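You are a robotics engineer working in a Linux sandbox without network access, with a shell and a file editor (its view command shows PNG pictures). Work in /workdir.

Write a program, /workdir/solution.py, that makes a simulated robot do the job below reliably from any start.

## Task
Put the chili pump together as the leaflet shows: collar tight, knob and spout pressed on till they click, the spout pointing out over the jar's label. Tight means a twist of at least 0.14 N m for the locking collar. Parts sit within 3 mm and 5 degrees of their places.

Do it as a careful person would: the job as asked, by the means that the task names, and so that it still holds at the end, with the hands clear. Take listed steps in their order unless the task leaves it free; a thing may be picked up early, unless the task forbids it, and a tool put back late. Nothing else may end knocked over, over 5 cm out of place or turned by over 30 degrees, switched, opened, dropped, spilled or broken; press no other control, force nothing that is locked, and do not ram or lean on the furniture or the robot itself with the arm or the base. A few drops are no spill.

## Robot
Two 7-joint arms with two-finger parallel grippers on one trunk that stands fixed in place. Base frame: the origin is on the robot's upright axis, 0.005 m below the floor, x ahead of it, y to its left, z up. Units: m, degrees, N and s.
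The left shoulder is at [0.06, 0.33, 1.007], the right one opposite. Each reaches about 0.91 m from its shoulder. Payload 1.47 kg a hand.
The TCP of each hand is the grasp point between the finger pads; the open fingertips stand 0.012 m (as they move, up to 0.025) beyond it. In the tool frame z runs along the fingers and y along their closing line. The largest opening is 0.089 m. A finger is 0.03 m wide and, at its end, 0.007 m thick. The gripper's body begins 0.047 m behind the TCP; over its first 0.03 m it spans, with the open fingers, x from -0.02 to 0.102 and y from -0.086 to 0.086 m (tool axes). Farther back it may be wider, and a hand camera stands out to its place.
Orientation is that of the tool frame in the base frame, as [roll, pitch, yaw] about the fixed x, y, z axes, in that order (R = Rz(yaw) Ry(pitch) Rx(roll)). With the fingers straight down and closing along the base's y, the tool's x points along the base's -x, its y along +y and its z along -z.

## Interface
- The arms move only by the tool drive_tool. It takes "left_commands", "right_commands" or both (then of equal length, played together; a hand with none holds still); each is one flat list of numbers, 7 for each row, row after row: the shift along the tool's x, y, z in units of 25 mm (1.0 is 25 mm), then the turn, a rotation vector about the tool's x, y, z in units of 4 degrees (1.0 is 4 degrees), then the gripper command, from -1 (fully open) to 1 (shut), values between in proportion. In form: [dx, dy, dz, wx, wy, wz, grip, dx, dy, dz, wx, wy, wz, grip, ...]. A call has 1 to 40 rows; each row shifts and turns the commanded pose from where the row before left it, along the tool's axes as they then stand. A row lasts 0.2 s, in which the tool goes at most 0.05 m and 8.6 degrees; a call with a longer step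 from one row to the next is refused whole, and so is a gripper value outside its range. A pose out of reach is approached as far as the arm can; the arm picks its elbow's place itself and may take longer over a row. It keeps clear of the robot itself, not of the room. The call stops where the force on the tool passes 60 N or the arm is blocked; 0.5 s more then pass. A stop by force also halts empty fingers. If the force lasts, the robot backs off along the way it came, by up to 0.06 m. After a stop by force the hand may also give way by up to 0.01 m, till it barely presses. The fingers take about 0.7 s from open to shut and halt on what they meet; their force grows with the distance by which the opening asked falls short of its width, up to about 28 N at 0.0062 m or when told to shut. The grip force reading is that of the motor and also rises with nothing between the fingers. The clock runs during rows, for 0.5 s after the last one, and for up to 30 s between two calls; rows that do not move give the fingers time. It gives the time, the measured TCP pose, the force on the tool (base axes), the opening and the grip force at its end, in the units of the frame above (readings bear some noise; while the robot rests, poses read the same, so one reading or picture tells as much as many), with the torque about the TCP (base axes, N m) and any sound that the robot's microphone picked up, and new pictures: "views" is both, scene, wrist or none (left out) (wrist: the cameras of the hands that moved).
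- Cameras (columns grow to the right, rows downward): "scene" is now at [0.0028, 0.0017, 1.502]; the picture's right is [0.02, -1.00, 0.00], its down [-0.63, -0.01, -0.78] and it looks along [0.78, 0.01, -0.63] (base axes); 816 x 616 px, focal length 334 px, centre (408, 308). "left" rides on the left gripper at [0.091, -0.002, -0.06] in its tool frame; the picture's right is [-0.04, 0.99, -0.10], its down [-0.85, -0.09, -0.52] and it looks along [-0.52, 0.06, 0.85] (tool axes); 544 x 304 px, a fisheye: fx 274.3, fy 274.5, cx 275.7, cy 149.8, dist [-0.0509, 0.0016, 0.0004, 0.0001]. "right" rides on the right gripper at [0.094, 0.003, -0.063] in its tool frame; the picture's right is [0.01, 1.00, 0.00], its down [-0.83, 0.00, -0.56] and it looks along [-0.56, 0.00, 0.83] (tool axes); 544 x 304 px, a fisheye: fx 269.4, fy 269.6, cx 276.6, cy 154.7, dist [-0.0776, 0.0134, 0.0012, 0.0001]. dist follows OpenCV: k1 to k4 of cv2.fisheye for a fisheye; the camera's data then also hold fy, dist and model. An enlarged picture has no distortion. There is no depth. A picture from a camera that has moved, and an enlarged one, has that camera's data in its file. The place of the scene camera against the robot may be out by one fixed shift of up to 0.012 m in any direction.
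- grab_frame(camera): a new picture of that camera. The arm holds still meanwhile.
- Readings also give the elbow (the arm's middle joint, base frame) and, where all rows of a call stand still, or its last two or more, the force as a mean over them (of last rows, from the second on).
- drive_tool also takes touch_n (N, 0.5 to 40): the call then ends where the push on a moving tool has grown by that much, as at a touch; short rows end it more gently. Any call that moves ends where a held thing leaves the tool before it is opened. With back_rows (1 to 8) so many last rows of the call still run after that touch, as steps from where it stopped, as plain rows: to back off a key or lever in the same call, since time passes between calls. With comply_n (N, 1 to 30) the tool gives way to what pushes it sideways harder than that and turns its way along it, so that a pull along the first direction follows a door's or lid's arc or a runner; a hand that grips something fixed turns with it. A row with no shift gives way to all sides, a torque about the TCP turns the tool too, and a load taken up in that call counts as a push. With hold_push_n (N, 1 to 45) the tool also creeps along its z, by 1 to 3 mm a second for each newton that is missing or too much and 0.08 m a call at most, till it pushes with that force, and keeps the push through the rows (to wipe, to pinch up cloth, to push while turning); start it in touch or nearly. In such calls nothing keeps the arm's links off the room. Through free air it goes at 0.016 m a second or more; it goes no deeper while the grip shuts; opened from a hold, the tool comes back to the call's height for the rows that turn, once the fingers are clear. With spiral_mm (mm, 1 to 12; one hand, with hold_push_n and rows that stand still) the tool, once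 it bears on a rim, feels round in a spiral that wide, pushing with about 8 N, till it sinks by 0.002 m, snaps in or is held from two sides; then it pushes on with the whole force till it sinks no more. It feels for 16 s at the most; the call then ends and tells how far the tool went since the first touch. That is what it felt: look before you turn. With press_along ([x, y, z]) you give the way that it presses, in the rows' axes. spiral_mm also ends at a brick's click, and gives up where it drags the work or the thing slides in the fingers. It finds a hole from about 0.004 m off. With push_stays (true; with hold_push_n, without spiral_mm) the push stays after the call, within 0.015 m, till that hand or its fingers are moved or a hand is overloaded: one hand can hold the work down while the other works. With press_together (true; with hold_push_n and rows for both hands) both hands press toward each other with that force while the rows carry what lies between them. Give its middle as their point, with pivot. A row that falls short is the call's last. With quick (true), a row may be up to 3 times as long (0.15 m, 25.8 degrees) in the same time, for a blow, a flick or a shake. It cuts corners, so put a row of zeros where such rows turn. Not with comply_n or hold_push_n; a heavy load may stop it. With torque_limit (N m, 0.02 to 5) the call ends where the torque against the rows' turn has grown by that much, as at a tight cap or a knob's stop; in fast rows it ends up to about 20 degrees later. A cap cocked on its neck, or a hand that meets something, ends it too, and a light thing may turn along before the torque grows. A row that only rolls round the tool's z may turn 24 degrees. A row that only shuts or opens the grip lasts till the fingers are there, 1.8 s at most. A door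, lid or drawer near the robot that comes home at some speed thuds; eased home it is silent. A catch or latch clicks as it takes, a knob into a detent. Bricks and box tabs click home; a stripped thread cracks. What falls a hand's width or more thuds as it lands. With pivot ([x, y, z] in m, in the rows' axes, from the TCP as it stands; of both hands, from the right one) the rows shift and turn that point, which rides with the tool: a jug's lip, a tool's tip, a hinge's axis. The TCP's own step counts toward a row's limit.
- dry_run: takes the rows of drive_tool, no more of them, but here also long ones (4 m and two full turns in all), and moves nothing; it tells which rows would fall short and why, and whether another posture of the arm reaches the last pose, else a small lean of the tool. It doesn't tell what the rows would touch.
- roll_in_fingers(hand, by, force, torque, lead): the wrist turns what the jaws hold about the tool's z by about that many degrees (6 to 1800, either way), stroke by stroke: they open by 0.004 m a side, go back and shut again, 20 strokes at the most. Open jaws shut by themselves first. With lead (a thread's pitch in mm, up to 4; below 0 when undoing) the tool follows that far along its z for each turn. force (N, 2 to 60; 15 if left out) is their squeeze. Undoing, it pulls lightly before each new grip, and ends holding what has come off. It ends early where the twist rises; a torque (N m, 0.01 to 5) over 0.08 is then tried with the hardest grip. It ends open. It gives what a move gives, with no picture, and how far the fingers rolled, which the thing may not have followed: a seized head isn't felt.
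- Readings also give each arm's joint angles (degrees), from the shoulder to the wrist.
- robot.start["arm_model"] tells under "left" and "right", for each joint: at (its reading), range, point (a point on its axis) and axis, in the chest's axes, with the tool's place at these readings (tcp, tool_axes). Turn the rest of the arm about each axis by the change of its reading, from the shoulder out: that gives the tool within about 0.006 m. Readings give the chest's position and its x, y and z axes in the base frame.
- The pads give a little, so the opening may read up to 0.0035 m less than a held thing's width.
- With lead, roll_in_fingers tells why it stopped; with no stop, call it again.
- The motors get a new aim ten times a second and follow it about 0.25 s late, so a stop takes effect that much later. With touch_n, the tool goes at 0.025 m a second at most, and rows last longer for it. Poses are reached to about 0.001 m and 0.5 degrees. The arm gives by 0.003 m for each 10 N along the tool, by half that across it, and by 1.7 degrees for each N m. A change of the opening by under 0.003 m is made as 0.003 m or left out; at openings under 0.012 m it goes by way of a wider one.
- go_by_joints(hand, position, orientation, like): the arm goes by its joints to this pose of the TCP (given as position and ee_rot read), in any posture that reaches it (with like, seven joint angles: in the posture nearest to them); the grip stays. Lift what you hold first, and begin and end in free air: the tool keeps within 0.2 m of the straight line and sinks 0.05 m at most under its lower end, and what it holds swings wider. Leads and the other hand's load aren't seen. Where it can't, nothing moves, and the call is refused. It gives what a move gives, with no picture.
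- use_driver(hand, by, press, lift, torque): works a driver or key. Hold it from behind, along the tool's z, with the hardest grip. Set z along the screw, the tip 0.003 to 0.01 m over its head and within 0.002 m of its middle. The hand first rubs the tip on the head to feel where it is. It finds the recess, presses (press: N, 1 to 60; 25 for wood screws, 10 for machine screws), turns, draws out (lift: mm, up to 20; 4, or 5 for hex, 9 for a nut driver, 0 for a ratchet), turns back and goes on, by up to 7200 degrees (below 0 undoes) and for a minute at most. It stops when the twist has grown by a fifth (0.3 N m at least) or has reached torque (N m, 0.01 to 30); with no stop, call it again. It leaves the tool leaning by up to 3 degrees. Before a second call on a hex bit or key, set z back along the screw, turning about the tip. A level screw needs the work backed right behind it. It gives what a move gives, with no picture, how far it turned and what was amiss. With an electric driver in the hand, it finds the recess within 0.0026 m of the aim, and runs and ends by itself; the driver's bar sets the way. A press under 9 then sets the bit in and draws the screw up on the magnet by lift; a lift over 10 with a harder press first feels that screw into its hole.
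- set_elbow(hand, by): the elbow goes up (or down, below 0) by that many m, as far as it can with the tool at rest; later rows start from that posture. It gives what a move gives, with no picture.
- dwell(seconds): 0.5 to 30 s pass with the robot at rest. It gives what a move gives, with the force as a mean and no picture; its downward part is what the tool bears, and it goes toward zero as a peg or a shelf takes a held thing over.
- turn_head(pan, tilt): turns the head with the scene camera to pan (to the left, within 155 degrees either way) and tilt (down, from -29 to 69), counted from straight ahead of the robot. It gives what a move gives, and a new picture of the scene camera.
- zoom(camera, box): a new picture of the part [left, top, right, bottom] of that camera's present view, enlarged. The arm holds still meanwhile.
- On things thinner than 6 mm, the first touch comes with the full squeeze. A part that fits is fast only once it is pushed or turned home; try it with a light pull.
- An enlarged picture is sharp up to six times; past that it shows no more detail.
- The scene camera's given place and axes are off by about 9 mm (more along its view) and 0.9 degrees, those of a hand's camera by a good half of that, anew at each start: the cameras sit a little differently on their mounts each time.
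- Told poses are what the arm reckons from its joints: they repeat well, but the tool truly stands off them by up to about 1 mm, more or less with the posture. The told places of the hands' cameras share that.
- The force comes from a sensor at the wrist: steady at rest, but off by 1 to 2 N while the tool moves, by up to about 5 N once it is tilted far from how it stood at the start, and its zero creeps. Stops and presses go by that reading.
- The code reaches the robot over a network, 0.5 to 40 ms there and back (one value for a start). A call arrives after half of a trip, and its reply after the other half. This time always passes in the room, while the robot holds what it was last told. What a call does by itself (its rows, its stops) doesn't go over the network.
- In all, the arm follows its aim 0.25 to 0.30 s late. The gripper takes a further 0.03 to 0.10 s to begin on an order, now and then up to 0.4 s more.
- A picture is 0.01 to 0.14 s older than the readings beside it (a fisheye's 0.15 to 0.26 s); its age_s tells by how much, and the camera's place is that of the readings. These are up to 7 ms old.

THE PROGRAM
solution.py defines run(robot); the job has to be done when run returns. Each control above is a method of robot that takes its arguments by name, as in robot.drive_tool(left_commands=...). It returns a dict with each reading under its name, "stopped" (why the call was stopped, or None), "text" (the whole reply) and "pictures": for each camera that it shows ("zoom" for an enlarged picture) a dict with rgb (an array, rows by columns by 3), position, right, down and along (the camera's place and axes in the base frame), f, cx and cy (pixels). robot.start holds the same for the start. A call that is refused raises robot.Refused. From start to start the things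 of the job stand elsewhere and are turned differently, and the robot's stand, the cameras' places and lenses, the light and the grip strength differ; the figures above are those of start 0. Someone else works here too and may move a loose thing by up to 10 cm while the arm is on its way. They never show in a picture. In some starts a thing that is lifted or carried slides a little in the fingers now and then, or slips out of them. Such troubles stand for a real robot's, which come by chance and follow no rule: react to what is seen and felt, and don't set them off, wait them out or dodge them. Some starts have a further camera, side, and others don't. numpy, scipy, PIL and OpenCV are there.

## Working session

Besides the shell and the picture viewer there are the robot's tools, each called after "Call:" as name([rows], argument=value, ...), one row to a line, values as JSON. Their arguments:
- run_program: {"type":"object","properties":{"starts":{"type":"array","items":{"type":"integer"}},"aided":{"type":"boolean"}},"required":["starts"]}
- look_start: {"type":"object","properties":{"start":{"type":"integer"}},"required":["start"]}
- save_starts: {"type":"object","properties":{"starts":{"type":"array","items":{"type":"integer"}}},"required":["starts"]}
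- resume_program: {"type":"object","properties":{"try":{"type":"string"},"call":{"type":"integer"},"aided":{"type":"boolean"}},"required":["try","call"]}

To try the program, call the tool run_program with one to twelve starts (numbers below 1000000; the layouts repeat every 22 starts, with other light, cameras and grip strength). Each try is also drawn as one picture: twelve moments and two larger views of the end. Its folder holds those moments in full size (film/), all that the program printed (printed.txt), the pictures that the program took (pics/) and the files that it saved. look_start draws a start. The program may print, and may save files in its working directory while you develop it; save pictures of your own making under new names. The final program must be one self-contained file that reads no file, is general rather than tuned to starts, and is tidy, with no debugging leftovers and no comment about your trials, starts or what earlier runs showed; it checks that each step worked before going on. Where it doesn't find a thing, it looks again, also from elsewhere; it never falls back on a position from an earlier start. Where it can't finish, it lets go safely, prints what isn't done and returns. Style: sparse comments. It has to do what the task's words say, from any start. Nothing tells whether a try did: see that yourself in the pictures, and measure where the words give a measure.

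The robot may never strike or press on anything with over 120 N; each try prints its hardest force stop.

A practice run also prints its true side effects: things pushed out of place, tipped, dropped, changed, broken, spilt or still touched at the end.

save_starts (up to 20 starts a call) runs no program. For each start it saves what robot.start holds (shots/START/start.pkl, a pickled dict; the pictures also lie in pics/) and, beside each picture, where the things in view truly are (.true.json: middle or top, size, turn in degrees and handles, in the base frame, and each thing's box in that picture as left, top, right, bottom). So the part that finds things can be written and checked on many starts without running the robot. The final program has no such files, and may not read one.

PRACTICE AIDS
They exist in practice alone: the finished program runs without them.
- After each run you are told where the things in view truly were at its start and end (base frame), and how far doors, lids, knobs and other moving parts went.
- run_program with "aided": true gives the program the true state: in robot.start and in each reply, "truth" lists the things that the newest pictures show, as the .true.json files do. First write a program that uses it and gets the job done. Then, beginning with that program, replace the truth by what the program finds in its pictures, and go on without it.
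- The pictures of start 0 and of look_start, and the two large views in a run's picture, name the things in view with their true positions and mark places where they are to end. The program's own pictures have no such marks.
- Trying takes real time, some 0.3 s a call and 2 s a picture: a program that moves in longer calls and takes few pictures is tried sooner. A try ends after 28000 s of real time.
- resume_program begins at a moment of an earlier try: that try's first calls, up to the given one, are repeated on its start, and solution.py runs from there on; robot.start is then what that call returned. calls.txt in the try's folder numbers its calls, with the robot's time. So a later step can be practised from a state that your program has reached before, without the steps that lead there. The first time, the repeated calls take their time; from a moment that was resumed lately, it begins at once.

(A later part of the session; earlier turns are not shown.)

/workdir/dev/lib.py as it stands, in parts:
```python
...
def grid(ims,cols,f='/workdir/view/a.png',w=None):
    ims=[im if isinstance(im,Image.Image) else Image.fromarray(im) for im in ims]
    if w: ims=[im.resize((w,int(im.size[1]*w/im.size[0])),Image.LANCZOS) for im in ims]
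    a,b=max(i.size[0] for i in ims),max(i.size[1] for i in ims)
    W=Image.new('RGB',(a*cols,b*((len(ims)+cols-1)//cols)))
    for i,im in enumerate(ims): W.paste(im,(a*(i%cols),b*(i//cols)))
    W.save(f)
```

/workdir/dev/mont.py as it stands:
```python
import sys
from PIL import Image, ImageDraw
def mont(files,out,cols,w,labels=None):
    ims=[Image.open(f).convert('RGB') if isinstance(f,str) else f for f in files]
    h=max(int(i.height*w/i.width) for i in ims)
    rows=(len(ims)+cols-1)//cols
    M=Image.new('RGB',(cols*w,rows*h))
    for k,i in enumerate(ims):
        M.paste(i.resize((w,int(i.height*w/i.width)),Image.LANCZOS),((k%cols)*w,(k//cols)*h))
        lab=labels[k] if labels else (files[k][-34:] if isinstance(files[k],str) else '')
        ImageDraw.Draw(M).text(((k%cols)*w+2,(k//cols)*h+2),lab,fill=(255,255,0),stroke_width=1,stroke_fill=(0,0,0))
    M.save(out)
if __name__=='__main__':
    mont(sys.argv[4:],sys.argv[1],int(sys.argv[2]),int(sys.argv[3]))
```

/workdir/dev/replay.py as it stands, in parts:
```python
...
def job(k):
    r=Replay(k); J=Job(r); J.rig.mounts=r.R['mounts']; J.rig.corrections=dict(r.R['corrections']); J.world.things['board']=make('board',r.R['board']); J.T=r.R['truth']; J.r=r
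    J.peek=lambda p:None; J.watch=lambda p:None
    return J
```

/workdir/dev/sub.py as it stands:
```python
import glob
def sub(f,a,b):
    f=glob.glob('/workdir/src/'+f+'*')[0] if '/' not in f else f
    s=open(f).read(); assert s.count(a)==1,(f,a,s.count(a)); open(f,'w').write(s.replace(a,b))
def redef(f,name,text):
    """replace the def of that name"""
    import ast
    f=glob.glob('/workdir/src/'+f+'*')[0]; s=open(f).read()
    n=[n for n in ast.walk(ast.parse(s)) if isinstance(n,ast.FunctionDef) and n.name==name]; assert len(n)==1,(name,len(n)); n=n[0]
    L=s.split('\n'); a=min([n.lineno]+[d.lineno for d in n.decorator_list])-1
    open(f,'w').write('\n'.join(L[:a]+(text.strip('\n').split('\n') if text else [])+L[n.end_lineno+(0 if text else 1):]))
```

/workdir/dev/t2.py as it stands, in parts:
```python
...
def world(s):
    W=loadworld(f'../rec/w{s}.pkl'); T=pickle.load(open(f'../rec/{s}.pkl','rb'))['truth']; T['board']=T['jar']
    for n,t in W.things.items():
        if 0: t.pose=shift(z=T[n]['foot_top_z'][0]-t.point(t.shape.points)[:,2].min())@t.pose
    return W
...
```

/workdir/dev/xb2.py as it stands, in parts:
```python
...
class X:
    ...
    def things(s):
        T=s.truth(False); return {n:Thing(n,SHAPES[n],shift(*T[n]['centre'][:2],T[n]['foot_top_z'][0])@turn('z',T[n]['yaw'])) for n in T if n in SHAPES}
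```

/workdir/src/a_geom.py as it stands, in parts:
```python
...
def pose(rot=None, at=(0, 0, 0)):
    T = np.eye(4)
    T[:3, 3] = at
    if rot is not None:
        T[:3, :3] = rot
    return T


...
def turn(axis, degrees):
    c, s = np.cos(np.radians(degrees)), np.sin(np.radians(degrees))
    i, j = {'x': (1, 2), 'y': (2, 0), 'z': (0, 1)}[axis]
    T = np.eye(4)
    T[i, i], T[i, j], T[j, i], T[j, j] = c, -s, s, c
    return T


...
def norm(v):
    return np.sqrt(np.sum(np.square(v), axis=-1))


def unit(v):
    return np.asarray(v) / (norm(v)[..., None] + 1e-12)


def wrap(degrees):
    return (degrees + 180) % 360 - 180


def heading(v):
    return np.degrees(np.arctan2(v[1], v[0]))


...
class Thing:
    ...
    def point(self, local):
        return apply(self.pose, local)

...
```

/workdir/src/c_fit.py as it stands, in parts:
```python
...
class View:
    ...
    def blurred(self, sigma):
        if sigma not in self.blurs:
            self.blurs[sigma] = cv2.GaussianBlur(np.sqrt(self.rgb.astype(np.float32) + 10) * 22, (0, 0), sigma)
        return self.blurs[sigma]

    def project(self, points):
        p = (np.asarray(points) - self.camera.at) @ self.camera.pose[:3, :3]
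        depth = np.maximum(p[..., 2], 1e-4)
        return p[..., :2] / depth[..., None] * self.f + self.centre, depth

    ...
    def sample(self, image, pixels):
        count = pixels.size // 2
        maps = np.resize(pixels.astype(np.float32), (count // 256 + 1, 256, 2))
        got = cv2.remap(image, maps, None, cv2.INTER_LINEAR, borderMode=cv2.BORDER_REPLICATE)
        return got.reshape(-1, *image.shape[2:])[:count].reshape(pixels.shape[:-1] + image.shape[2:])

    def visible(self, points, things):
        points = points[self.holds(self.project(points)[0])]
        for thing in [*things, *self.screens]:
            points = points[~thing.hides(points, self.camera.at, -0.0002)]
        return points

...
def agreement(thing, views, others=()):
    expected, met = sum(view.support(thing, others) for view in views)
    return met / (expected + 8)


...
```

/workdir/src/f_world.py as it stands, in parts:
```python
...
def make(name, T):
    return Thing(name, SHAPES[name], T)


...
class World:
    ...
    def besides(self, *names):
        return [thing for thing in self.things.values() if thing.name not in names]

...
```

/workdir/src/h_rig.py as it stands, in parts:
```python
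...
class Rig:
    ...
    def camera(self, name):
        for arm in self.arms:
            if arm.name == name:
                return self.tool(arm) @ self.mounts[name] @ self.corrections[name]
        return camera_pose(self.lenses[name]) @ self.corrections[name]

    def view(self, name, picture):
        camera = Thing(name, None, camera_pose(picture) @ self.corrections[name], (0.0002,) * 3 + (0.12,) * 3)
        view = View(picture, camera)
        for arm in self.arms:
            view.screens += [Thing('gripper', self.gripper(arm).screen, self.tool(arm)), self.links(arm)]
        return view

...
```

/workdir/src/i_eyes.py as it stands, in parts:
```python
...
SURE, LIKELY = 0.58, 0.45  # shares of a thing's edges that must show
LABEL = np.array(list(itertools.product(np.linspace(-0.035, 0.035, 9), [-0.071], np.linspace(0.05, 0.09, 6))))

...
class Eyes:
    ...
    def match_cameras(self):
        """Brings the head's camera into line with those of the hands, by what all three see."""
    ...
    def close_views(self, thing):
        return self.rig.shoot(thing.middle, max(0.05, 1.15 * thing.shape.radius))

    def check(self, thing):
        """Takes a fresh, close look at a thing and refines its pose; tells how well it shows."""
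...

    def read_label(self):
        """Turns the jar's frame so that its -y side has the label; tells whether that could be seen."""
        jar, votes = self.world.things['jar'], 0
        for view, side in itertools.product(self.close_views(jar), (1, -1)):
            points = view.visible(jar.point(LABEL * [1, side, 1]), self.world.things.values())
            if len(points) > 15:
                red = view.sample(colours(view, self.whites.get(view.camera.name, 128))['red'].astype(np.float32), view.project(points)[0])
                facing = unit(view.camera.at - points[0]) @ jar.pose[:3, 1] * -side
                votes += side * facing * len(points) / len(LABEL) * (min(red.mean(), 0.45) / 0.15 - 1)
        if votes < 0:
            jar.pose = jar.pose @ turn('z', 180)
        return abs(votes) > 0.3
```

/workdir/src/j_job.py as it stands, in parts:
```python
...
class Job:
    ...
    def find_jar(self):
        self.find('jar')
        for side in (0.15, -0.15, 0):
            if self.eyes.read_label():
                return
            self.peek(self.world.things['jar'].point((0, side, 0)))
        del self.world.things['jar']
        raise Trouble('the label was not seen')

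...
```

View /workdir/view/a.png

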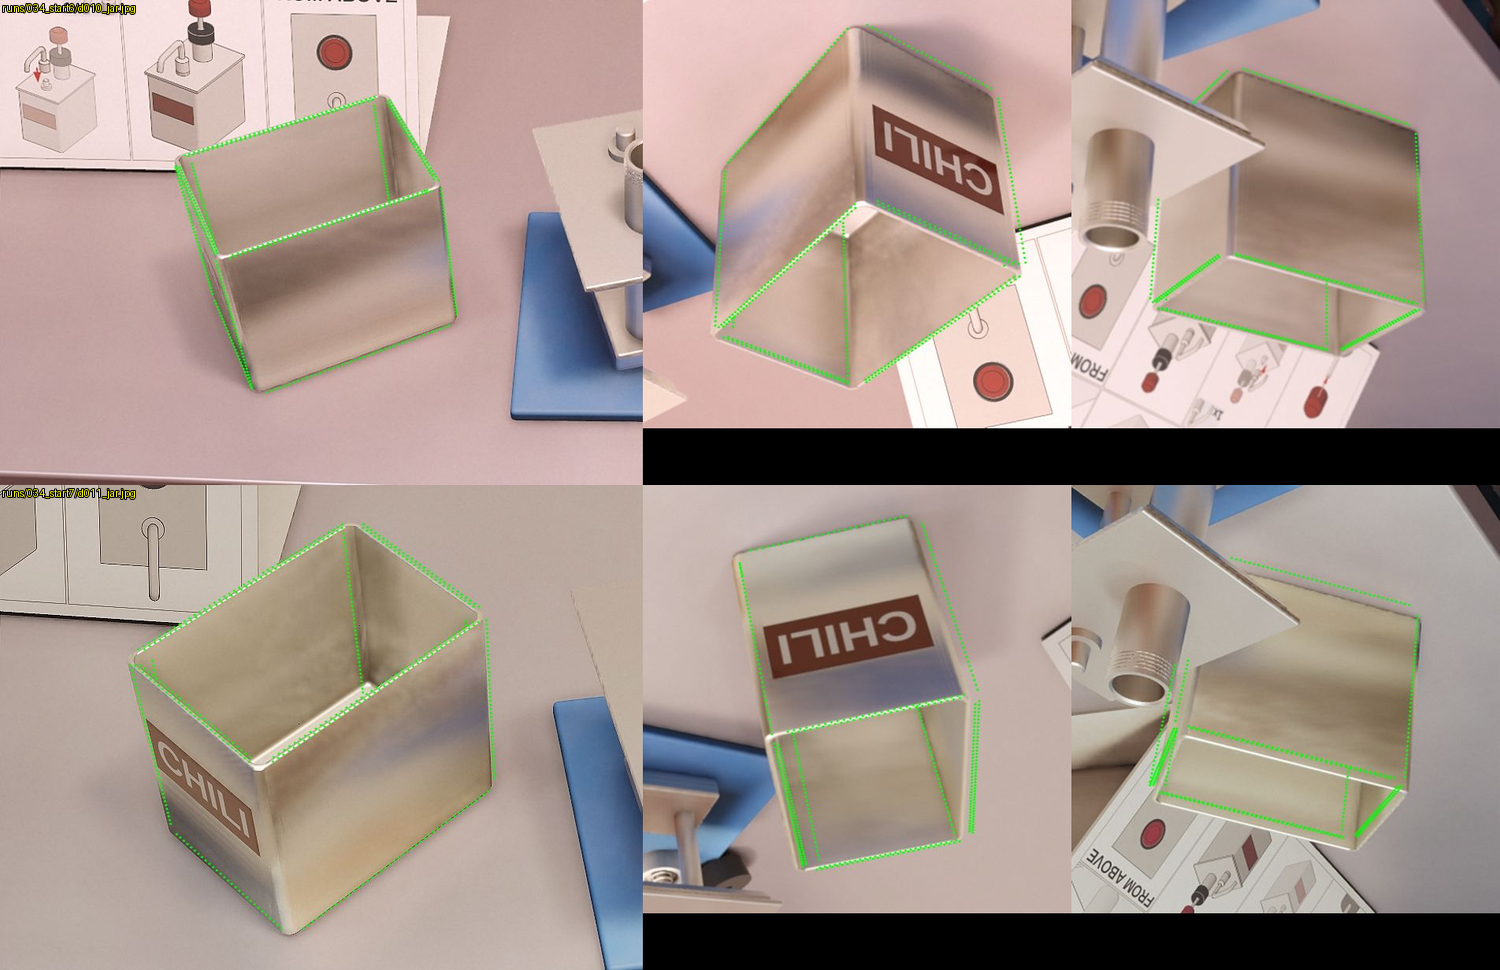

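View /workdir/view/b.png

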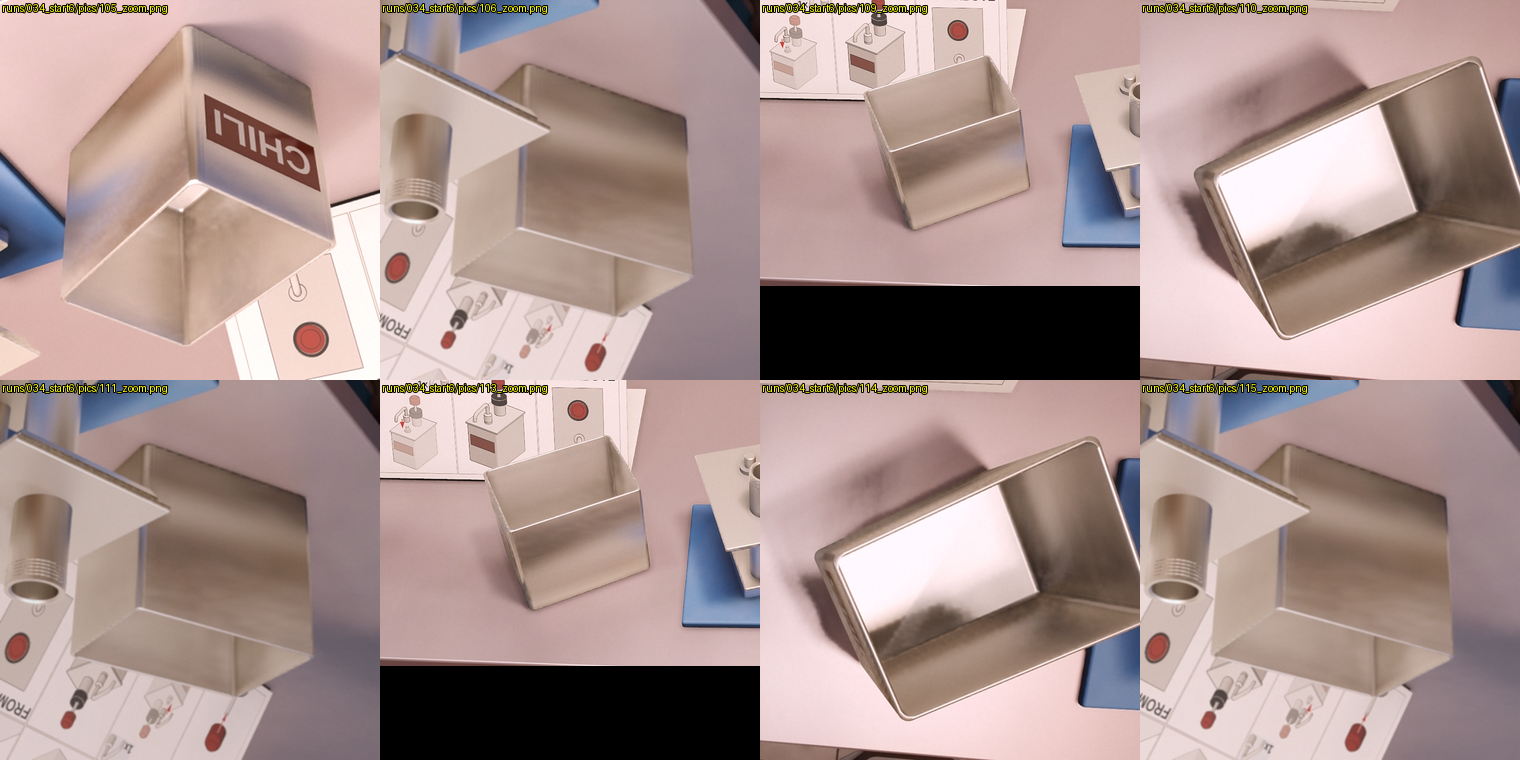

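```bash
cd /workdir && grep -E 'calibrate_hand|match_cam' runs/034_start*/log.txt | cut -c1-220 | sed 's/runs.034_//; s/log.txt//' ; grep -v ' \. ' runs/034_start7/log.txt | cut -c1-170 | sed -n 5,32p; cat dev/t4.py
```

```text
start0/:  23.0   calibrate_hand -> (True, array([ 6.13, -2.95,  4.72, -0.66,  0.46, -0.76])) 0.5s
start0/:  32.8   calibrate_hand -> (True, array([-6.04,  0.61,  2.36, -0.12, -0.06,  0.36])) 0.5s
start0/:  43.2   match_cameras -> (True, np.float64(0.7451836859005601), array([-21.5 ,  -7.19,  -4.05,  -0.48,   0.52,   0.78]), ['board'], 'd001') 0.7s
start0/:  55.1  match_cameras -> (True, np.float64(0.7406157482699063), array([-14.82,  -3.06,  -5.94,  -0.34,   0.11,   0.44]), ['board', 'body', 'jar'], 'd004') 0.8s
start1/:  21.9   calibrate_hand -> (True, array([ 3.02, -1.94, -1.34, -0.27,  0.38,  0.16])) 0.5s
start1/:  32.1   calibrate_hand -> (True, array([-3.97,  1.52,  2.47,  0.  , -0.2 , -0.01])) 0.5s
start1/:  42.2   match_cameras -> (True, np.float64(0.7339628495028895), array([ 9.59, -6.27,  5.07,  0.1 ,  0.84,  0.23]), ['board'], 'd001') 0.7s
start1/:  54.5  match_cameras -> (True, np.float64(0.7311031259467256), array([ 7.73, -8.7 ,  4.42, -0.06,  0.88, -0.01]), ['board', 'body', 'jar'], 'd004') 0.8s
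start2/:  25.2   calibrate_hand -> (True, array([-3.24,  1.02, -0.  , -0.54, -0.35,  0.09])) 0.5s
start2/:  35.4   calibrate_hand -> (True, array([ 1.62,  4.35, -6.71,  0.35, -0.18, -0.1 ])) 0.5s
start2/:  45.6   match_cameras -> (True, np.float64(0.743468429162088), array([-14.98,   3.09,  18.35,   0.02,   0.37,   0.51]), ['board'], 'd001') 0.7s
start2/:  57.4  match_cameras -> (True, np.float64(0.7438734638100601), array([-6.26, -4.98, 13.23, -0.37, -0.15,  0.45]), ['board', 'body', 'jar'], 'd004') 0.8s
start3/:  20.8   calibrate_hand -> (True, array([3.23, 2.6 , 4.47, 0.02, 0.49, 0.46])) 0.5s
start3/:  44.4   calibrate_hand -> (True, array([-1.03,  0.4 , -1.38, -0.53,  0.11,  0.28])) 0.5s
start3/:  54.7   match_cameras -> (True, np.float64(0.7371880142168745), array([-12.57,   4.18,   7.84,   0.69,  -0.17,  -0.25]), ['board'], 'd001') 0.7s
start3/:  67.3  match_cameras -> (True, np.float64(0.7358963087280891), array([-3.34,  5.71,  1.03,  0.76, -0.71, -0.1 ]), ['board', 'body', 'jar'], 'd004') 0.8s
start4/:  23.3   calibrate_hand -> (True, array([ 2.46,  0.68, -2.39, -0.25,  0.22,  0.25])) 0.5s
start4/:  48.4   calibrate_hand -> (True, array([-0.16,  1.81,  5.98, -0.28,  0.22,  0.15])) 0.5s
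start4/:  58.8   match_cameras -> (True, np.float64(0.7426825976342566), array([-3.17,  2.73, -7.46,  0.4 , -0.2 ,  0.54]), ['board'], 'd001') 0.7s
start4/:  71.3  match_cameras -> (True, np.float64(0.7400984817226753), array([ 5.59,  5.64, -5.81,  0.42, -0.73,  0.  ]), ['board', 'body', 'jar'], 'd004') 0.8s
start6/:  23.2   calibrate_hand -> (True, array([ 1.66, -0.03,  5.58, -0.17, -0.04,  0.23])) 0.5s
start6/:  48.4   calibrate_hand -> (True, array([ 0.76, -4.19,  2.67,  0.14,  0.17,  0.21])) 0.5s
start6/:  58.7   match_cameras -> (True, np.float64(0.7376547508142427), array([-6.03, 10.51, -7.52,  0.48,  1.06,  0.15]), ['board'], 'd001') 0.6s
start6/:  71.0  match_cameras -> (True, np.float64(0.7343573643529581), array([-0.88,  8.  , -9.11,  0.33,  0.78, -0.01]), ['board', 'body', 'jar'], 'd004') 0.8s
start7/:  21.1   calibrate_hand -> (True, array([ 8.46,  4.23, -6.13,  0.06,  0.38, -0.2 ])) 0.5s
start7/:  44.6   calibrate_hand -> (True, array([-2.53, -1.88,  0.12, -0.61, -0.14, -0.56])) 0.5s
start7/:  55.9   match_cameras -> (True, np.float64(0.7431532006884203), array([-3.06, -8.09, 19.1 ,  0.26,  0.5 ,  0.02]), ['board'], 'd001') 0.6s
start7/:  67.1  match_cameras -> (True, np.float64(0.7387887795765556), array([  2.57, -13.27,  22.23,  -0.13,   0.25,  -0.11]), ['board', 'body', 'jar'], 'd004') 0.7s
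start8/:   8.1   calibrate_hand -> (True, array([ 2.27,  0.23, 13.24,  0.34,  0.64,  0.1 ])) 0.5s
start8/:  29.7   calibrate_hand -> (True, array([ 0.17, -4.76, -4.02,  0.15, -0.22,  0.21])) 0.5s
start8/:  40.2   match_cameras -> (True, np.float64(0.741644406150927), array([ 7.42, 11.57, 10.79, -0.25,  0.32,  0.14]), ['board'], 'd001') 0.6s
start8/:  54.2  match_cameras -> (True, np.float64(0.7400289332797373), array([ 7.92, 12.33,  8.92, -0.2 ,  0.3 ,  0.06]), ['board', 'body', 'jar'], 'd004') 0.7s
  44.6   calibrate_hand -> (True, array([-2.53, -1.88,  0.12, -0.61, -0.14, -0.56])) 0.5s
  47.3   travel left [0.34   0.3299 1.147 ] lean 150.0@-55 x@113.6
  52.4   travel right [ 0.34   -0.3301  1.147 ] lean 160.0@45 x@-124.8
  55.9   match_cameras -> (True, np.float64(0.7431532006884203), array([-3.06, -8.09, 19.1 ,  0.26,  0.5 ,  0.02]), ['board'], 'd001') 0.6s
  55.9  best_guess -> body 1 0.74 3.5s
  55.9  check -> body 0.80 [ 0.6161 -0.0668  0.7518] lean 0.0@-10 x@102.9 err [ 0.1  1.2 -0.2] true yaw 103.0 tilt 0 d002 0.2s
  55.9  best_guess -> jar 1 0.82 2.0s
  55.9  check -> jar 0.84 [0.6412 0.1241 0.7415] lean 0.0@38 x@45.1 err [ 3.2  2.1 -1.2] true yaw -135.0 tilt 0 d003 0.2s
  55.9  travel left [0.34   0.3299 1.147 ] lean 150.0@-48 x@120.6
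  65.0  travel right [ 0.34   -0.3301  1.147 ] lean 160.0@48 x@-121.5
  67.1  match_cameras -> (True, np.float64(0.7387887795765556), array([  2.57, -13.27,  22.23,  -0.13,   0.25,  -0.11]), ['board', 'body', 'jar'], 'd004') 0.7s
  67.1  best_guess -> leaflet 1 0.78 3.6s
  67.1  check -> leaflet 0.74 [0.7844 0.3841 0.7458] lean 0.0@17 x@-95.0  d005 0.1s
  67.1  best_guess -> plunger 1 0.57 1.1s
  67.1  check -> plunger 0.79 [ 0.6866 -0.1363  0.7536] lean 0.0@31 x@0.0 err [2.6 5.7 1.3] true yaw 7.0 tilt 0 d006 0.1s
  67.1  best_guess -> collar 1 0.43 1.6s
  67.1  check -> collar 0.44 [ 0.732  -0.1338  0.7433] lean 12.0@11 x@-0.3 err [-4.   2.6 -6.4] true yaw -7.0 tilt 21 d007 0.1s
  67.1  best_guess -> collar 4 0.60 6.4s
  67.1  check -> collar 0.64 [ 0.739  -0.1293  0.748 ] lean 20.7@7 x@-0.3 err [ 4.3  7.2 -2.1] true yaw -7.0 tilt 21 d008 0.1s
  67.1  best_guess -> knob 1 0.90 0.5s
  67.1  check -> knob 0.89 [ 0.6026 -0.1883  0.7523] lean 0.0@127 x@-0.0 err [ 1.6  4.7 -0.7] true yaw -100.0 tilt 0 d009 0.1s
  67.1  best_guess -> spout 2 0.71 2.0s
  67.1  check -> spout 0.85 [ 0.6946 -0.2421  0.7681] lean 108.4@-18 x@-10.2 err [-0.1  5.6  3.3] true yaw -10.0 tilt 108 d010 0.1s
  67.1  check -> jar 0.83 [0.6412 0.1245 0.7403] lean 0.0@132 x@45.3 err [ 3.2  2.5 -2.4] true yaw -135.0 tilt 0 d011 0.2s
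  67.1  advance body
  67.1   check -> jar 0.83 [0.6415 0.1242 0.7401] lean 0.0@136 x@45.3 err [ 3.5  2.2 -2.6] true yaw -135.0 tilt 0 d012 0.2s
  67.1   check -> body 0.81 [ 0.6161 -0.067   0.7516] lean 0.0@27 x@103.1 err [ 0.1  1.  -0.4] true yaw 103.0 tilt 0 d013 0.2s
  67.1   pick w013
from replay import *
ks=[int(a) for a in sys.argv[1:]] or [k for k in range(22) if k!=20]
def one(k):
    J=job(k); t0=time.time(); J.eyes.match_cameras(); W=J.world; sc={}; chk=J.eyes.check
    def check(t):
        r=chk(t); sc.setdefault(t.name,[]).append('%.2f'%r); return r
    J.eyes.check=check; J.survey(); out=f'{k:2} {time.time()-t0:3.0f}s lv{(W.level-J.T["jar"]["foot_top_z"][0])*1000:4.1f}'
    for n in ('body','jar','leaflet','plunger','collar','knob','spout'):
        t=W.things.get(n); e=''
        if t and n in J.T: p=t.point(t.shape.points); e='%.0f'%(1000*min(norm((p.min(0)+p.max(0))/2-J.T[n]['centre']),norm(t.middle-J.T[n]['centre'])))
        out+=f" | {n[:2]} {'/'.join(s[1:] for s in sc.get(n,[]))} {e if t else 'NONE'}"
    pickle.dump(dict(things={n:t.pose for n,t in W.things.items()},level=W.level,table=W.table,fitted=[]),open(f'../rec/w{k}.pkl','wb'))
    v=J.rig.zoom('scene',W.things['board'].at+(.12,.2,.03),.36); draw(v,W.besides()).save(f'../view/s{k}.png'); return out
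import multiprocessing as mp
cv2.setNumThreads(1)
with mp.Pool(2) as P:
    for o in P.imap(one,ks): print(o,flush=True)
grid([Image.open(f'../view/s{k}.png').crop((0,60,816,560)) for k in ks],4 if len(ks)>6 else 2,w=480 if len(ks)>6 else 816)
```

```bash
cd /workdir && python dev/mont.py view/a.png 1 1700 runs/034_start7/d003_jar.jpg runs/034_start7/d004_survey.jpg
```

```text
(no output)
```

View /workdir/view/a.png

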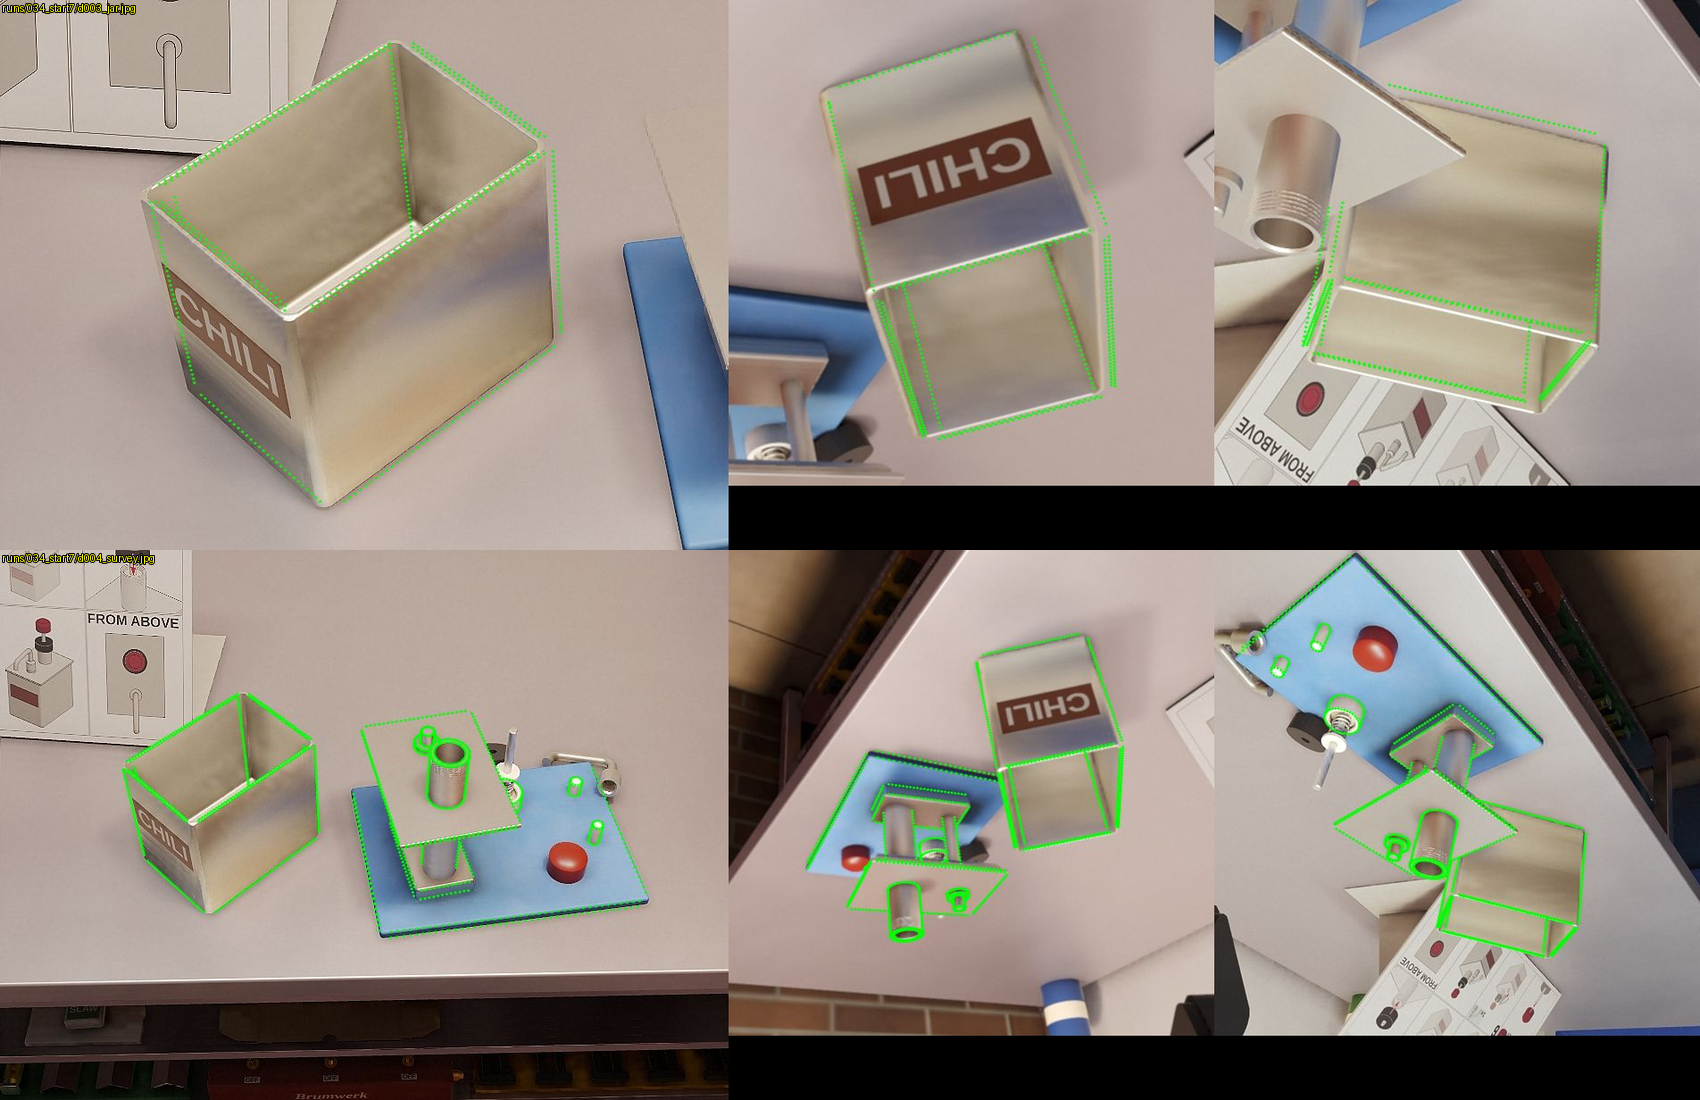

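```bash
cd /workdir/dev && cat > x6.py <<'E'
from replay import *
ks=[k for k in range(22) if k!=20]
import copy
def err(J,n):
    t=J.world.things[n]; return (t.middle-J.T[n]['centre'])*1000
def one(a):
    k,d1,d2=a
    J=job(k); J.eyes.match_cameras(); W=J.world
    for n,T in pickle.load(open(f'../rec/w{k}.pkl','rb'))['things'].items(): W.things[n]=make(n,T)
    v=J.rig.view; D=[d1]
    def view(n,p):
        r=v(n,p); r.camera.doubt=(0.0002*D[0]/.12,)*3+(D[0],)*3; return r
    J.rig.view=view
    rest={n:W.things.pop(n) for n in list(W.things) if n not in ('body','jar','board')}
    J.eyes.match_cameras(); W.things.update(rest); D[0]=d2; E=[];S=[];A=[]
    for n in ('body','jar','plunger','collar','knob'):
        t=W.things[n]; S.append(J.eyes.check(t)); E.append(err(J,n)); A.append(agreement(t,J.eyes.close_views(t),W.besides()))
    return np.array(E),S,A
import multiprocessing as mp
cv2.setNumThreads(1)
with mp.Pool(2) as P:
    for d1,d2 in eval(sys.argv[1]):
        R=P.map(one,[(k,d1,d2) for k in ks]); E=np.array([r[0] for r in R]); S=np.array([r[1] for r in R]); A=np.array([r[2] for r in R])
        print(d1,d2,'rms',np.sqrt((E**2).sum(-1).mean(0)).round(1),'max',norm(E).max(0).round(1),'mean',E.mean((0,1)).round(1),'score',S.mean(0).round(2),S.min(0).round(2),'rigid',A.mean().round(2),flush=True)
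E
time python x6.py "[(.12,.12),(.04,.04),(.015,.015),(.015,.04),(.005,.015)]"
```

```text
0.12 0.12 rms [3.  5.6 4.  4.3 3.8] max [5.5 7.4 7.5 6.7 6.7] mean [ 2.5  0.2 -1.9] score [0.82 0.82 0.79 0.9  0.85] [0.79 0.76 0.68 0.56 0.49] rigid 0.47
0.04 0.04 rms [1.9 3.7 2.8 3.4 2.5] max [ 3.5  5.7  6.6 11.5  5.2] mean [ 1.1 -0.2 -0.2] score [0.81 0.8  0.78 0.88 0.83] [0.77 0.74 0.69 0.46 0.5 ] rigid 0.63
0.015 0.015 rms [2.2 2.9 3.3 3.5 2.6] max [ 5.2  6.1  7.7 11.4  5.4] mean [ 0.4 -0.3  0.6] score [0.78 0.74 0.76 0.83 0.77] [0.58 0.63 0.58 0.45 0.42] rigid 0.69
0.015 0.04 rms [2.  3.5 2.9 3.4 2.5] max [ 4.1  5.4  6.5 11.   5.6] mean [ 1.  -0.2 -0. ] score [0.81 0.8  0.78 0.88 0.83] [0.78 0.74 0.69 0.49 0.52] rigid 0.64
Still running in the background as job /tmp/bash_jobs.1000/acc13f2cea15 (pid 7443).
```

```bash
kill -- -$(cat /tmp/bash_jobs.1000/acc13f2cea15/pid) 2>/dev/null; cd /workdir && sed -i 's/(0.0002,) \* 3 + (0.12,) \* 3/(0.00007,) * 3 + (0.035,) * 3/' src/h_rig.py && cd dev && cat > x7.py <<'E'
from replay import *
ks=[k for k in range(22) if k!=20]
def one(k):
    J=job(k); J.eyes.match_cameras(); W=J.world
    for n,T in pickle.load(open(f'../rec/w{k}.pkl','rb'))['things'].items(): W.things[n]=make(n,T)
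    jar=W.things['jar']; J.eyes.check(jar); flip=abs(wrap(heading(jar.pose[:3,0])-J.T['jar']['yaw']))>90
    if flip: jar.pose=jar.pose@turn('z',180)
    out=[]
    for v in J.eyes.close_views(jar):
        for side in (1,-1):
            xs,zs=np.meshgrid(np.arange(-50,50)/1000,np.arange(125,0,-1)/1000); P=jar.point(np.dstack([xs*side,0*xs-.07*side,zs]))
            facing=unit(v.camera.at-P[55,50])@jar.pose[:3,1]*-side
            n=len(v.visible(jar.point(LABEL*[1,side,1]),W.things.values()))
            if facing>0: out.append((k,v.camera.name,side,facing,n,v.sample(v.rgb,v.project(P)[0]),flip))
    return out
import multiprocessing as mp
cv2.setNumThreads(1)
with mp.Pool(2) as P: R=sum(P.map(one,ks),[])
pickle.dump(R,open('/tmp/lab.pkl','wb'))
ims=[]
for k,c,s,f,n,im,fl in R:
    im=im.copy(); cv2.putText(im,f'{k}{c[0]}{"+" if s>0 else "-"}{f:.2f} {n}',(0,12),0,.38,(0,255,0)); ims.append(im)
print('flipped',sorted({r[0] for r in R if r[6]}))
grid(ims,14,w=110)
E
python x7.py
```

```text
flipped [2, 6, 7, 8, 9, 11, 12]
```

View /workdir/view/a.png

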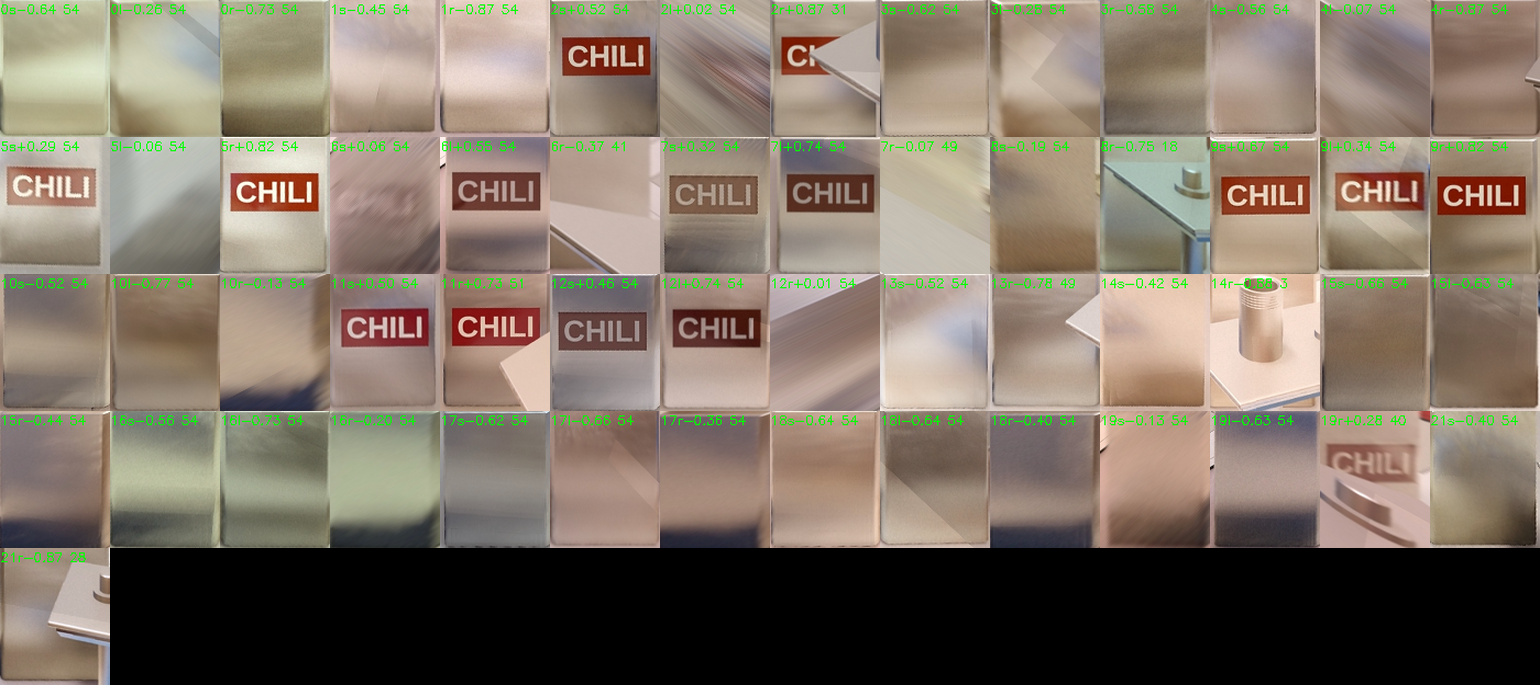

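```bash
cd /workdir/dev && cat > /tmp/e.py <<'E'
import sys; sys.path.insert(0,'/workdir/dev')
from sub import *
sub('i',"LABEL = np.array(list(itertools.product(np.linspace(-0.035, 0.035, 9), [-0.071], np.linspace(0.05, 0.09, 6))))",
"LETTERS = np.array(list(itertools.product(np.linspace(-0.032, 0.032, 33), [-0.0705], np.linspace(0.067, 0.081, 4))))")
redef('i','read_label','''    def read_label(self):
        """Turns the jar's frame so that its -y side is the lettered one; tells whether that could be seen."""
        jar, votes = self.world.things['jar'], 0
        for view, side in itertools.product(self.close_views(jar), (1, -1)):
            points = view.visible(jar.point(LETTERS * [1, side, 1]), self.world.besides())
            if len(points) > len(LETTERS) / 2:
                a, b = (view.sample(view.blurred(1.2), view.project(points + step * jar.pose[:3, 0])[0]) for step in (-0.002, 0.002))
                stripes = np.median(np.abs(a - b)[:, 1] / (a + b)[:, 1])
                facing = unit(view.camera.at - points.mean(0)) @ jar.pose[:3, 1] * -side
                votes += side * max(facing - 0.1, 0) * min(stripes / 0.02 - 1, 2)
        if votes < 0:
            jar.pose = jar.pose @ turn('z', 180)
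        return abs(votes) > 0.2
''')
E
python /tmp/e.py; cat > x7.py <<'E'
from replay import *
ks=[k for k in range(22) if k!=20]
def one(k):
    J=job(k); J.eyes.match_cameras(); W=J.world
    for n,T in pickle.load(open(f'../rec/w{k}.pkl','rb'))['things'].items(): W.things[n]=make(n,T)
    jar=W.things['jar']; J.eyes.check(jar); ok=J.eyes.read_label(); flip=abs(wrap(heading(jar.pose[:3,0])-J.T['jar']['yaw']))>90
    o=f'{k} {ok} {"WRONG" if flip else ""}'
    for view,side in itertools.product(J.eyes.close_views(jar),(1,-1)):
        points = view.visible(jar.point(LETTERS * [1, side, 1]), W.besides())
        if len(points) > len(LETTERS) / 2:
            a, b = (view.sample(view.blurred(1.2), view.project(points + step * jar.pose[:3, 0])[0]) for step in (-0.002, 0.002))
            o+=f' | {view.camera.name[0]}{side:+} f{unit(view.camera.at - points.mean(0)) @ jar.pose[:3, 1] * -side:.2f} s{np.median(np.abs(a - b)[:, 1] / (a + b)[:, 1]):.3f}'
    return o
import multiprocessing as mp
cv2.setNumThreads(1)
with mp.Pool(2) as P: print('\n'.join(P.map(one,ks)))
E
python x7.py
```

```text
0 True  | s-1 f0.64 s0.003 | l-1 f0.26 s0.002 | r-1 f0.73 s0.002
1 True  | s-1 f0.45 s0.003 | r-1 f0.87 s0.002
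2 True  | s+1 f0.52 s0.167 | l+1 f0.02 s0.010
3 True  | s-1 f0.63 s0.004 | l-1 f0.28 s0.004 | r-1 f0.58 s0.002
4 True  | s-1 f0.56 s0.004 | l-1 f0.07 s0.005 | r-1 f0.87 s0.003
5 True  | s+1 f0.29 s0.022 | l-1 f0.06 s0.005 | r+1 f0.82 s0.189
6 True  | s+1 f0.06 s0.006 | l+1 f0.55 s0.095 | r-1 f0.37 s0.001
7 True  | s+1 f0.32 s0.060 | l+1 f0.75 s0.113 | r-1 f0.07 s0.001
8 False  | s-1 f0.19 s0.003
9 True  | s+1 f0.68 s0.166 | l+1 f0.34 s0.078 | r+1 f0.82 s0.211
10 True  | s-1 f0.52 s0.003 | l-1 f0.78 s0.002 | r-1 f0.12 s0.001
11 True  | s+1 f0.50 s0.086 | r+1 f0.74 s0.072
12 True  | s+1 f0.46 s0.106 | l+1 f0.74 s0.143 | r+1 f0.01 s0.002
13 True  | s-1 f0.53 s0.003 | r-1 f0.78 s0.004
14 True  | s-1 f0.42 s0.002
15 True  | s-1 f0.66 s0.002 | l-1 f0.63 s0.002 | r-1 f0.44 s0.002
16 True  | s-1 f0.56 s0.002 | l-1 f0.74 s0.004 | r-1 f0.20 s0.001
17 True  | s-1 f0.62 s0.001 | l-1 f0.66 s0.001 | r-1 f0.36 s0.001
18 True  | s-1 f0.64 s0.001 | l-1 f0.64 s0.003 | r-1 f0.40 s0.003
19 True  | s-1 f0.13 s0.002 | l-1 f0.63 s0.002 | r+1 f0.28 s0.018
21 True  | s-1 f0.40 s0.003 | r-1 f0.87 s0.003
```

```bash
cd /workdir && awk '/advance plunger/{c++} c>=1' runs/034_start2/log.txt | cut -c1-210 | sed -E 's/ +/ /g' | awk '/sink/{s=1} s' | head -48
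```

```text
 143.5 sink 
 146.5 . l 39 {'touch_n': 3.5} [0.6928, 0.1846, 1.0183] [-179.7, -19.9, -10.5] F [1.2, 0.1, 0.3] Mz 0.0 w 0.008 stopped in row 12 (left hand): TOUCH
 147.7 . l 30 {'touch_n': 3.5} [0.6929, 0.1845, 1.0183] [-179.7, -19.9, -10.5] F [1.3, 0.2, 0.4] Mz 0.0 w 0.008 stopped in row 3 (left hand): TOUCH
 147.7 bear 
 150.3 . l 10 {'hold_push_n': 13} [0.6939, 0.1849, 1.0163] [179.8, -20.7, -10.3] F [0.8, 0.8, 11.9] Mz -0.02 w 0.008
 152.8 . l 10 {'hold_push_n': np.int64(21)} [0.6964, 0.1839, 1.0133] [180.0, -21.0, -10.3] F [0.7, 0.7, 20.2] Mz -0.02 w 0.008
 155.4 . l 10 {'hold_push_n': np.int64(29)} [0.6974, 0.184, 0.9885] [179.9, -19.9, -10.2] F [-2.3, 1.8, 23.5] Mz -0.01 w 0.008
 157.9 . l 10 {'hold_push_n': np.int64(29)} [0.6968, 0.1837, 0.9757] [180.0, -20.2, -10.0] F [-0.7, 1.6, 23.5] Mz -0.01 w 0.008
 160.5 . l 10 {'hold_push_n': np.int64(29)} [0.697, 0.1834, 0.9621] [-179.5, -19.9, -10.5] F [0.3, 1.3, 23.9] Mz -0.01 w 0.008
 162.2 . l 6 {'hold_push_n': 1} [0.6927, 0.1839, 0.962] [-179.7, -17.9, -10.5] F [1.9, 0.1, 1.5] Mz 0.02 w 0.008
 162.2 sink -> (True, np.float64(-0.0084)) 0.0s
 163.4 . l 2 [0.6935, 0.1846, 0.9612] [179.8, -18.0, -10.3] F [0.5, 0.5, 0.2] Mz -0.01 w 0.02
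 165.1 . l 6 [0.6749, 0.1874, 1.0189] [179.8, -18.1, -10.3] F [0.5, 0.3, 0.4] Mz 0.0 w 0.02
 165.1 advance -> ('plunger', False, array([ 0.0032, -0.0087, 1.9273, 0. ])) 1.3s
 165.1 advance plunger
 165.1 check -> body 0.84 [0.6825 0.1637 0.759 ] lean 0.0@132 x@-39.6 err [-0.5 -0.3 -4. ] true yaw -40.0 tilt 0 d024 0.2s
 165.1 check -> plunger 0.53 [0.6965 0.1828 0.8668] lean 3.3@-36 x@-40.4 err [ -3.2 -0.9 -21.5] true yaw 151.0 tilt 4 d025 0.1s
 165.1 travel left [0.34 0.3299 1.1472] lean 160.0@-40 x@135.2
 173.8 . l 39 [0.3411, 0.3306, 1.1483] [178.3, 19.5, 135.2] F [0.6, 0.3, 0.4] Mz -0.02 w 0.02
 175.4 . l 2 [0.3411, 0.3306, 1.1482] [178.3, 19.5, 135.2] F [0.6, 0.3, 0.4] Mz -0.02 w 0.0887
 175.4 check -> plunger 0.49 [0.6985 0.1811 0.8652] lean 4.4@-3 x@-40.5 err [ 0.2 -1.1 -23.1] true yaw 151.0 tilt 4 d026 0.1s
 175.4 best_guess -> plunger 1 0.39 1.1s
 175.4 check -> plunger 0.32 [0.621 0.1465 0.7446] lean 9.6@-144 x@-0.4 err [ -87.7 -40.4 -144.4] true yaw 151.0 tilt 4 d027 0.1s
 175.4 best_guess -> plunger 4 0.32 13.1s
 175.4 best_guess -> plunger 4 0.29 7.8s
 175.4 best_guess -> plunger 1 0.30 1.2s
 175.4 best_guess -> plunger 1 0.22 1.1s
 175.4 best_guess -> plunger 4 0.33 8.2s
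 175.4 best_guess -> plunger 1 0.38 1.1s
 175.4 check -> plunger 0.08 [0.9913 0.0331 0.7452] lean 4.8@158 x@0.0 err [ 285.4 -147.4 -143.2] true yaw 151.0 tilt 4 d028 0.1s
 175.4 best_guess -> plunger 4 0.41 12.1s
 175.4 check -> plunger 0.35 [0.8902 0.2021 0.7587] lean 68.5@-146 x@-149.5 err [ 149.6 -5.5 -161.1] true yaw 151.0 tilt 4 d029 0.1s
 175.4 best_guess -> plunger 1 0.34 1.0s
 175.4 best_guess -> plunger 4 0.60 5.3s
 175.4 check -> plunger 0.36 [0.8393 0.2953 0.7575] lean 94.1@-101 x@79.1 err [ 128. 64.6 -184. ] true yaw 151.0 tilt 4 d030 0.1s
 175.4 peek 
 175.4 travel right [0.6934 0.1443 1.0551] lean 140.0@36 x@36.2
 236.4 . r 40 [0.6876, 0.1367, 1.0574] [-177.6, -39.7, 32.7] F [-0.1, -0.2, 0.1] Mz 0.01 w 0.0887
 237.8 . r 4 [0.6934, 0.1444, 1.055] [-179.7, -40.1, 35.8] F [0.0, -0.1, 0.5] Mz -0.01 w 0.0887
 237.8 best_guess -> plunger 1 0.47 1.1s
 237.8 check -> plunger 0.35 [0.8646 0.1813 0.7486] lean 9.8@-157 x@-0.3 err [ 154.8 -3.9 -140.4] true yaw 151.0 tilt 4 d031 0.1s
 237.8 best_guess -> plunger 4 0.45 11.6s
 237.8 check -> plunger 0.43 [0.899 0.4124 0.7525] lean 80.9@-119 x@-114.6 err [ 172.8 187.6 -177.6] true yaw 151.0 tilt 4 d032 0.1s
 237.8 peek 
 237.8 travel left [ 0.7001 -0.0413 1.0646] lean 140.0@-30 x@-30.3
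 237.8 travel right [ 0.34 -0.3301 1.1472] lean 155.0@48 x@-132.4
 259.4 . r 40 [0.3435, -0.3271, 1.1485] [-179.0, 25.3, -130.8] F [0.5, -0.4, 0.1] Mz 0.03 w 0.0887
 260.5 . r 3 [0.3417, -0.3307, 1.148] [-179.5, 25.0, -132.0] F [0.2, 0.1, 0.6] Mz 0.0 w 0.0887
```

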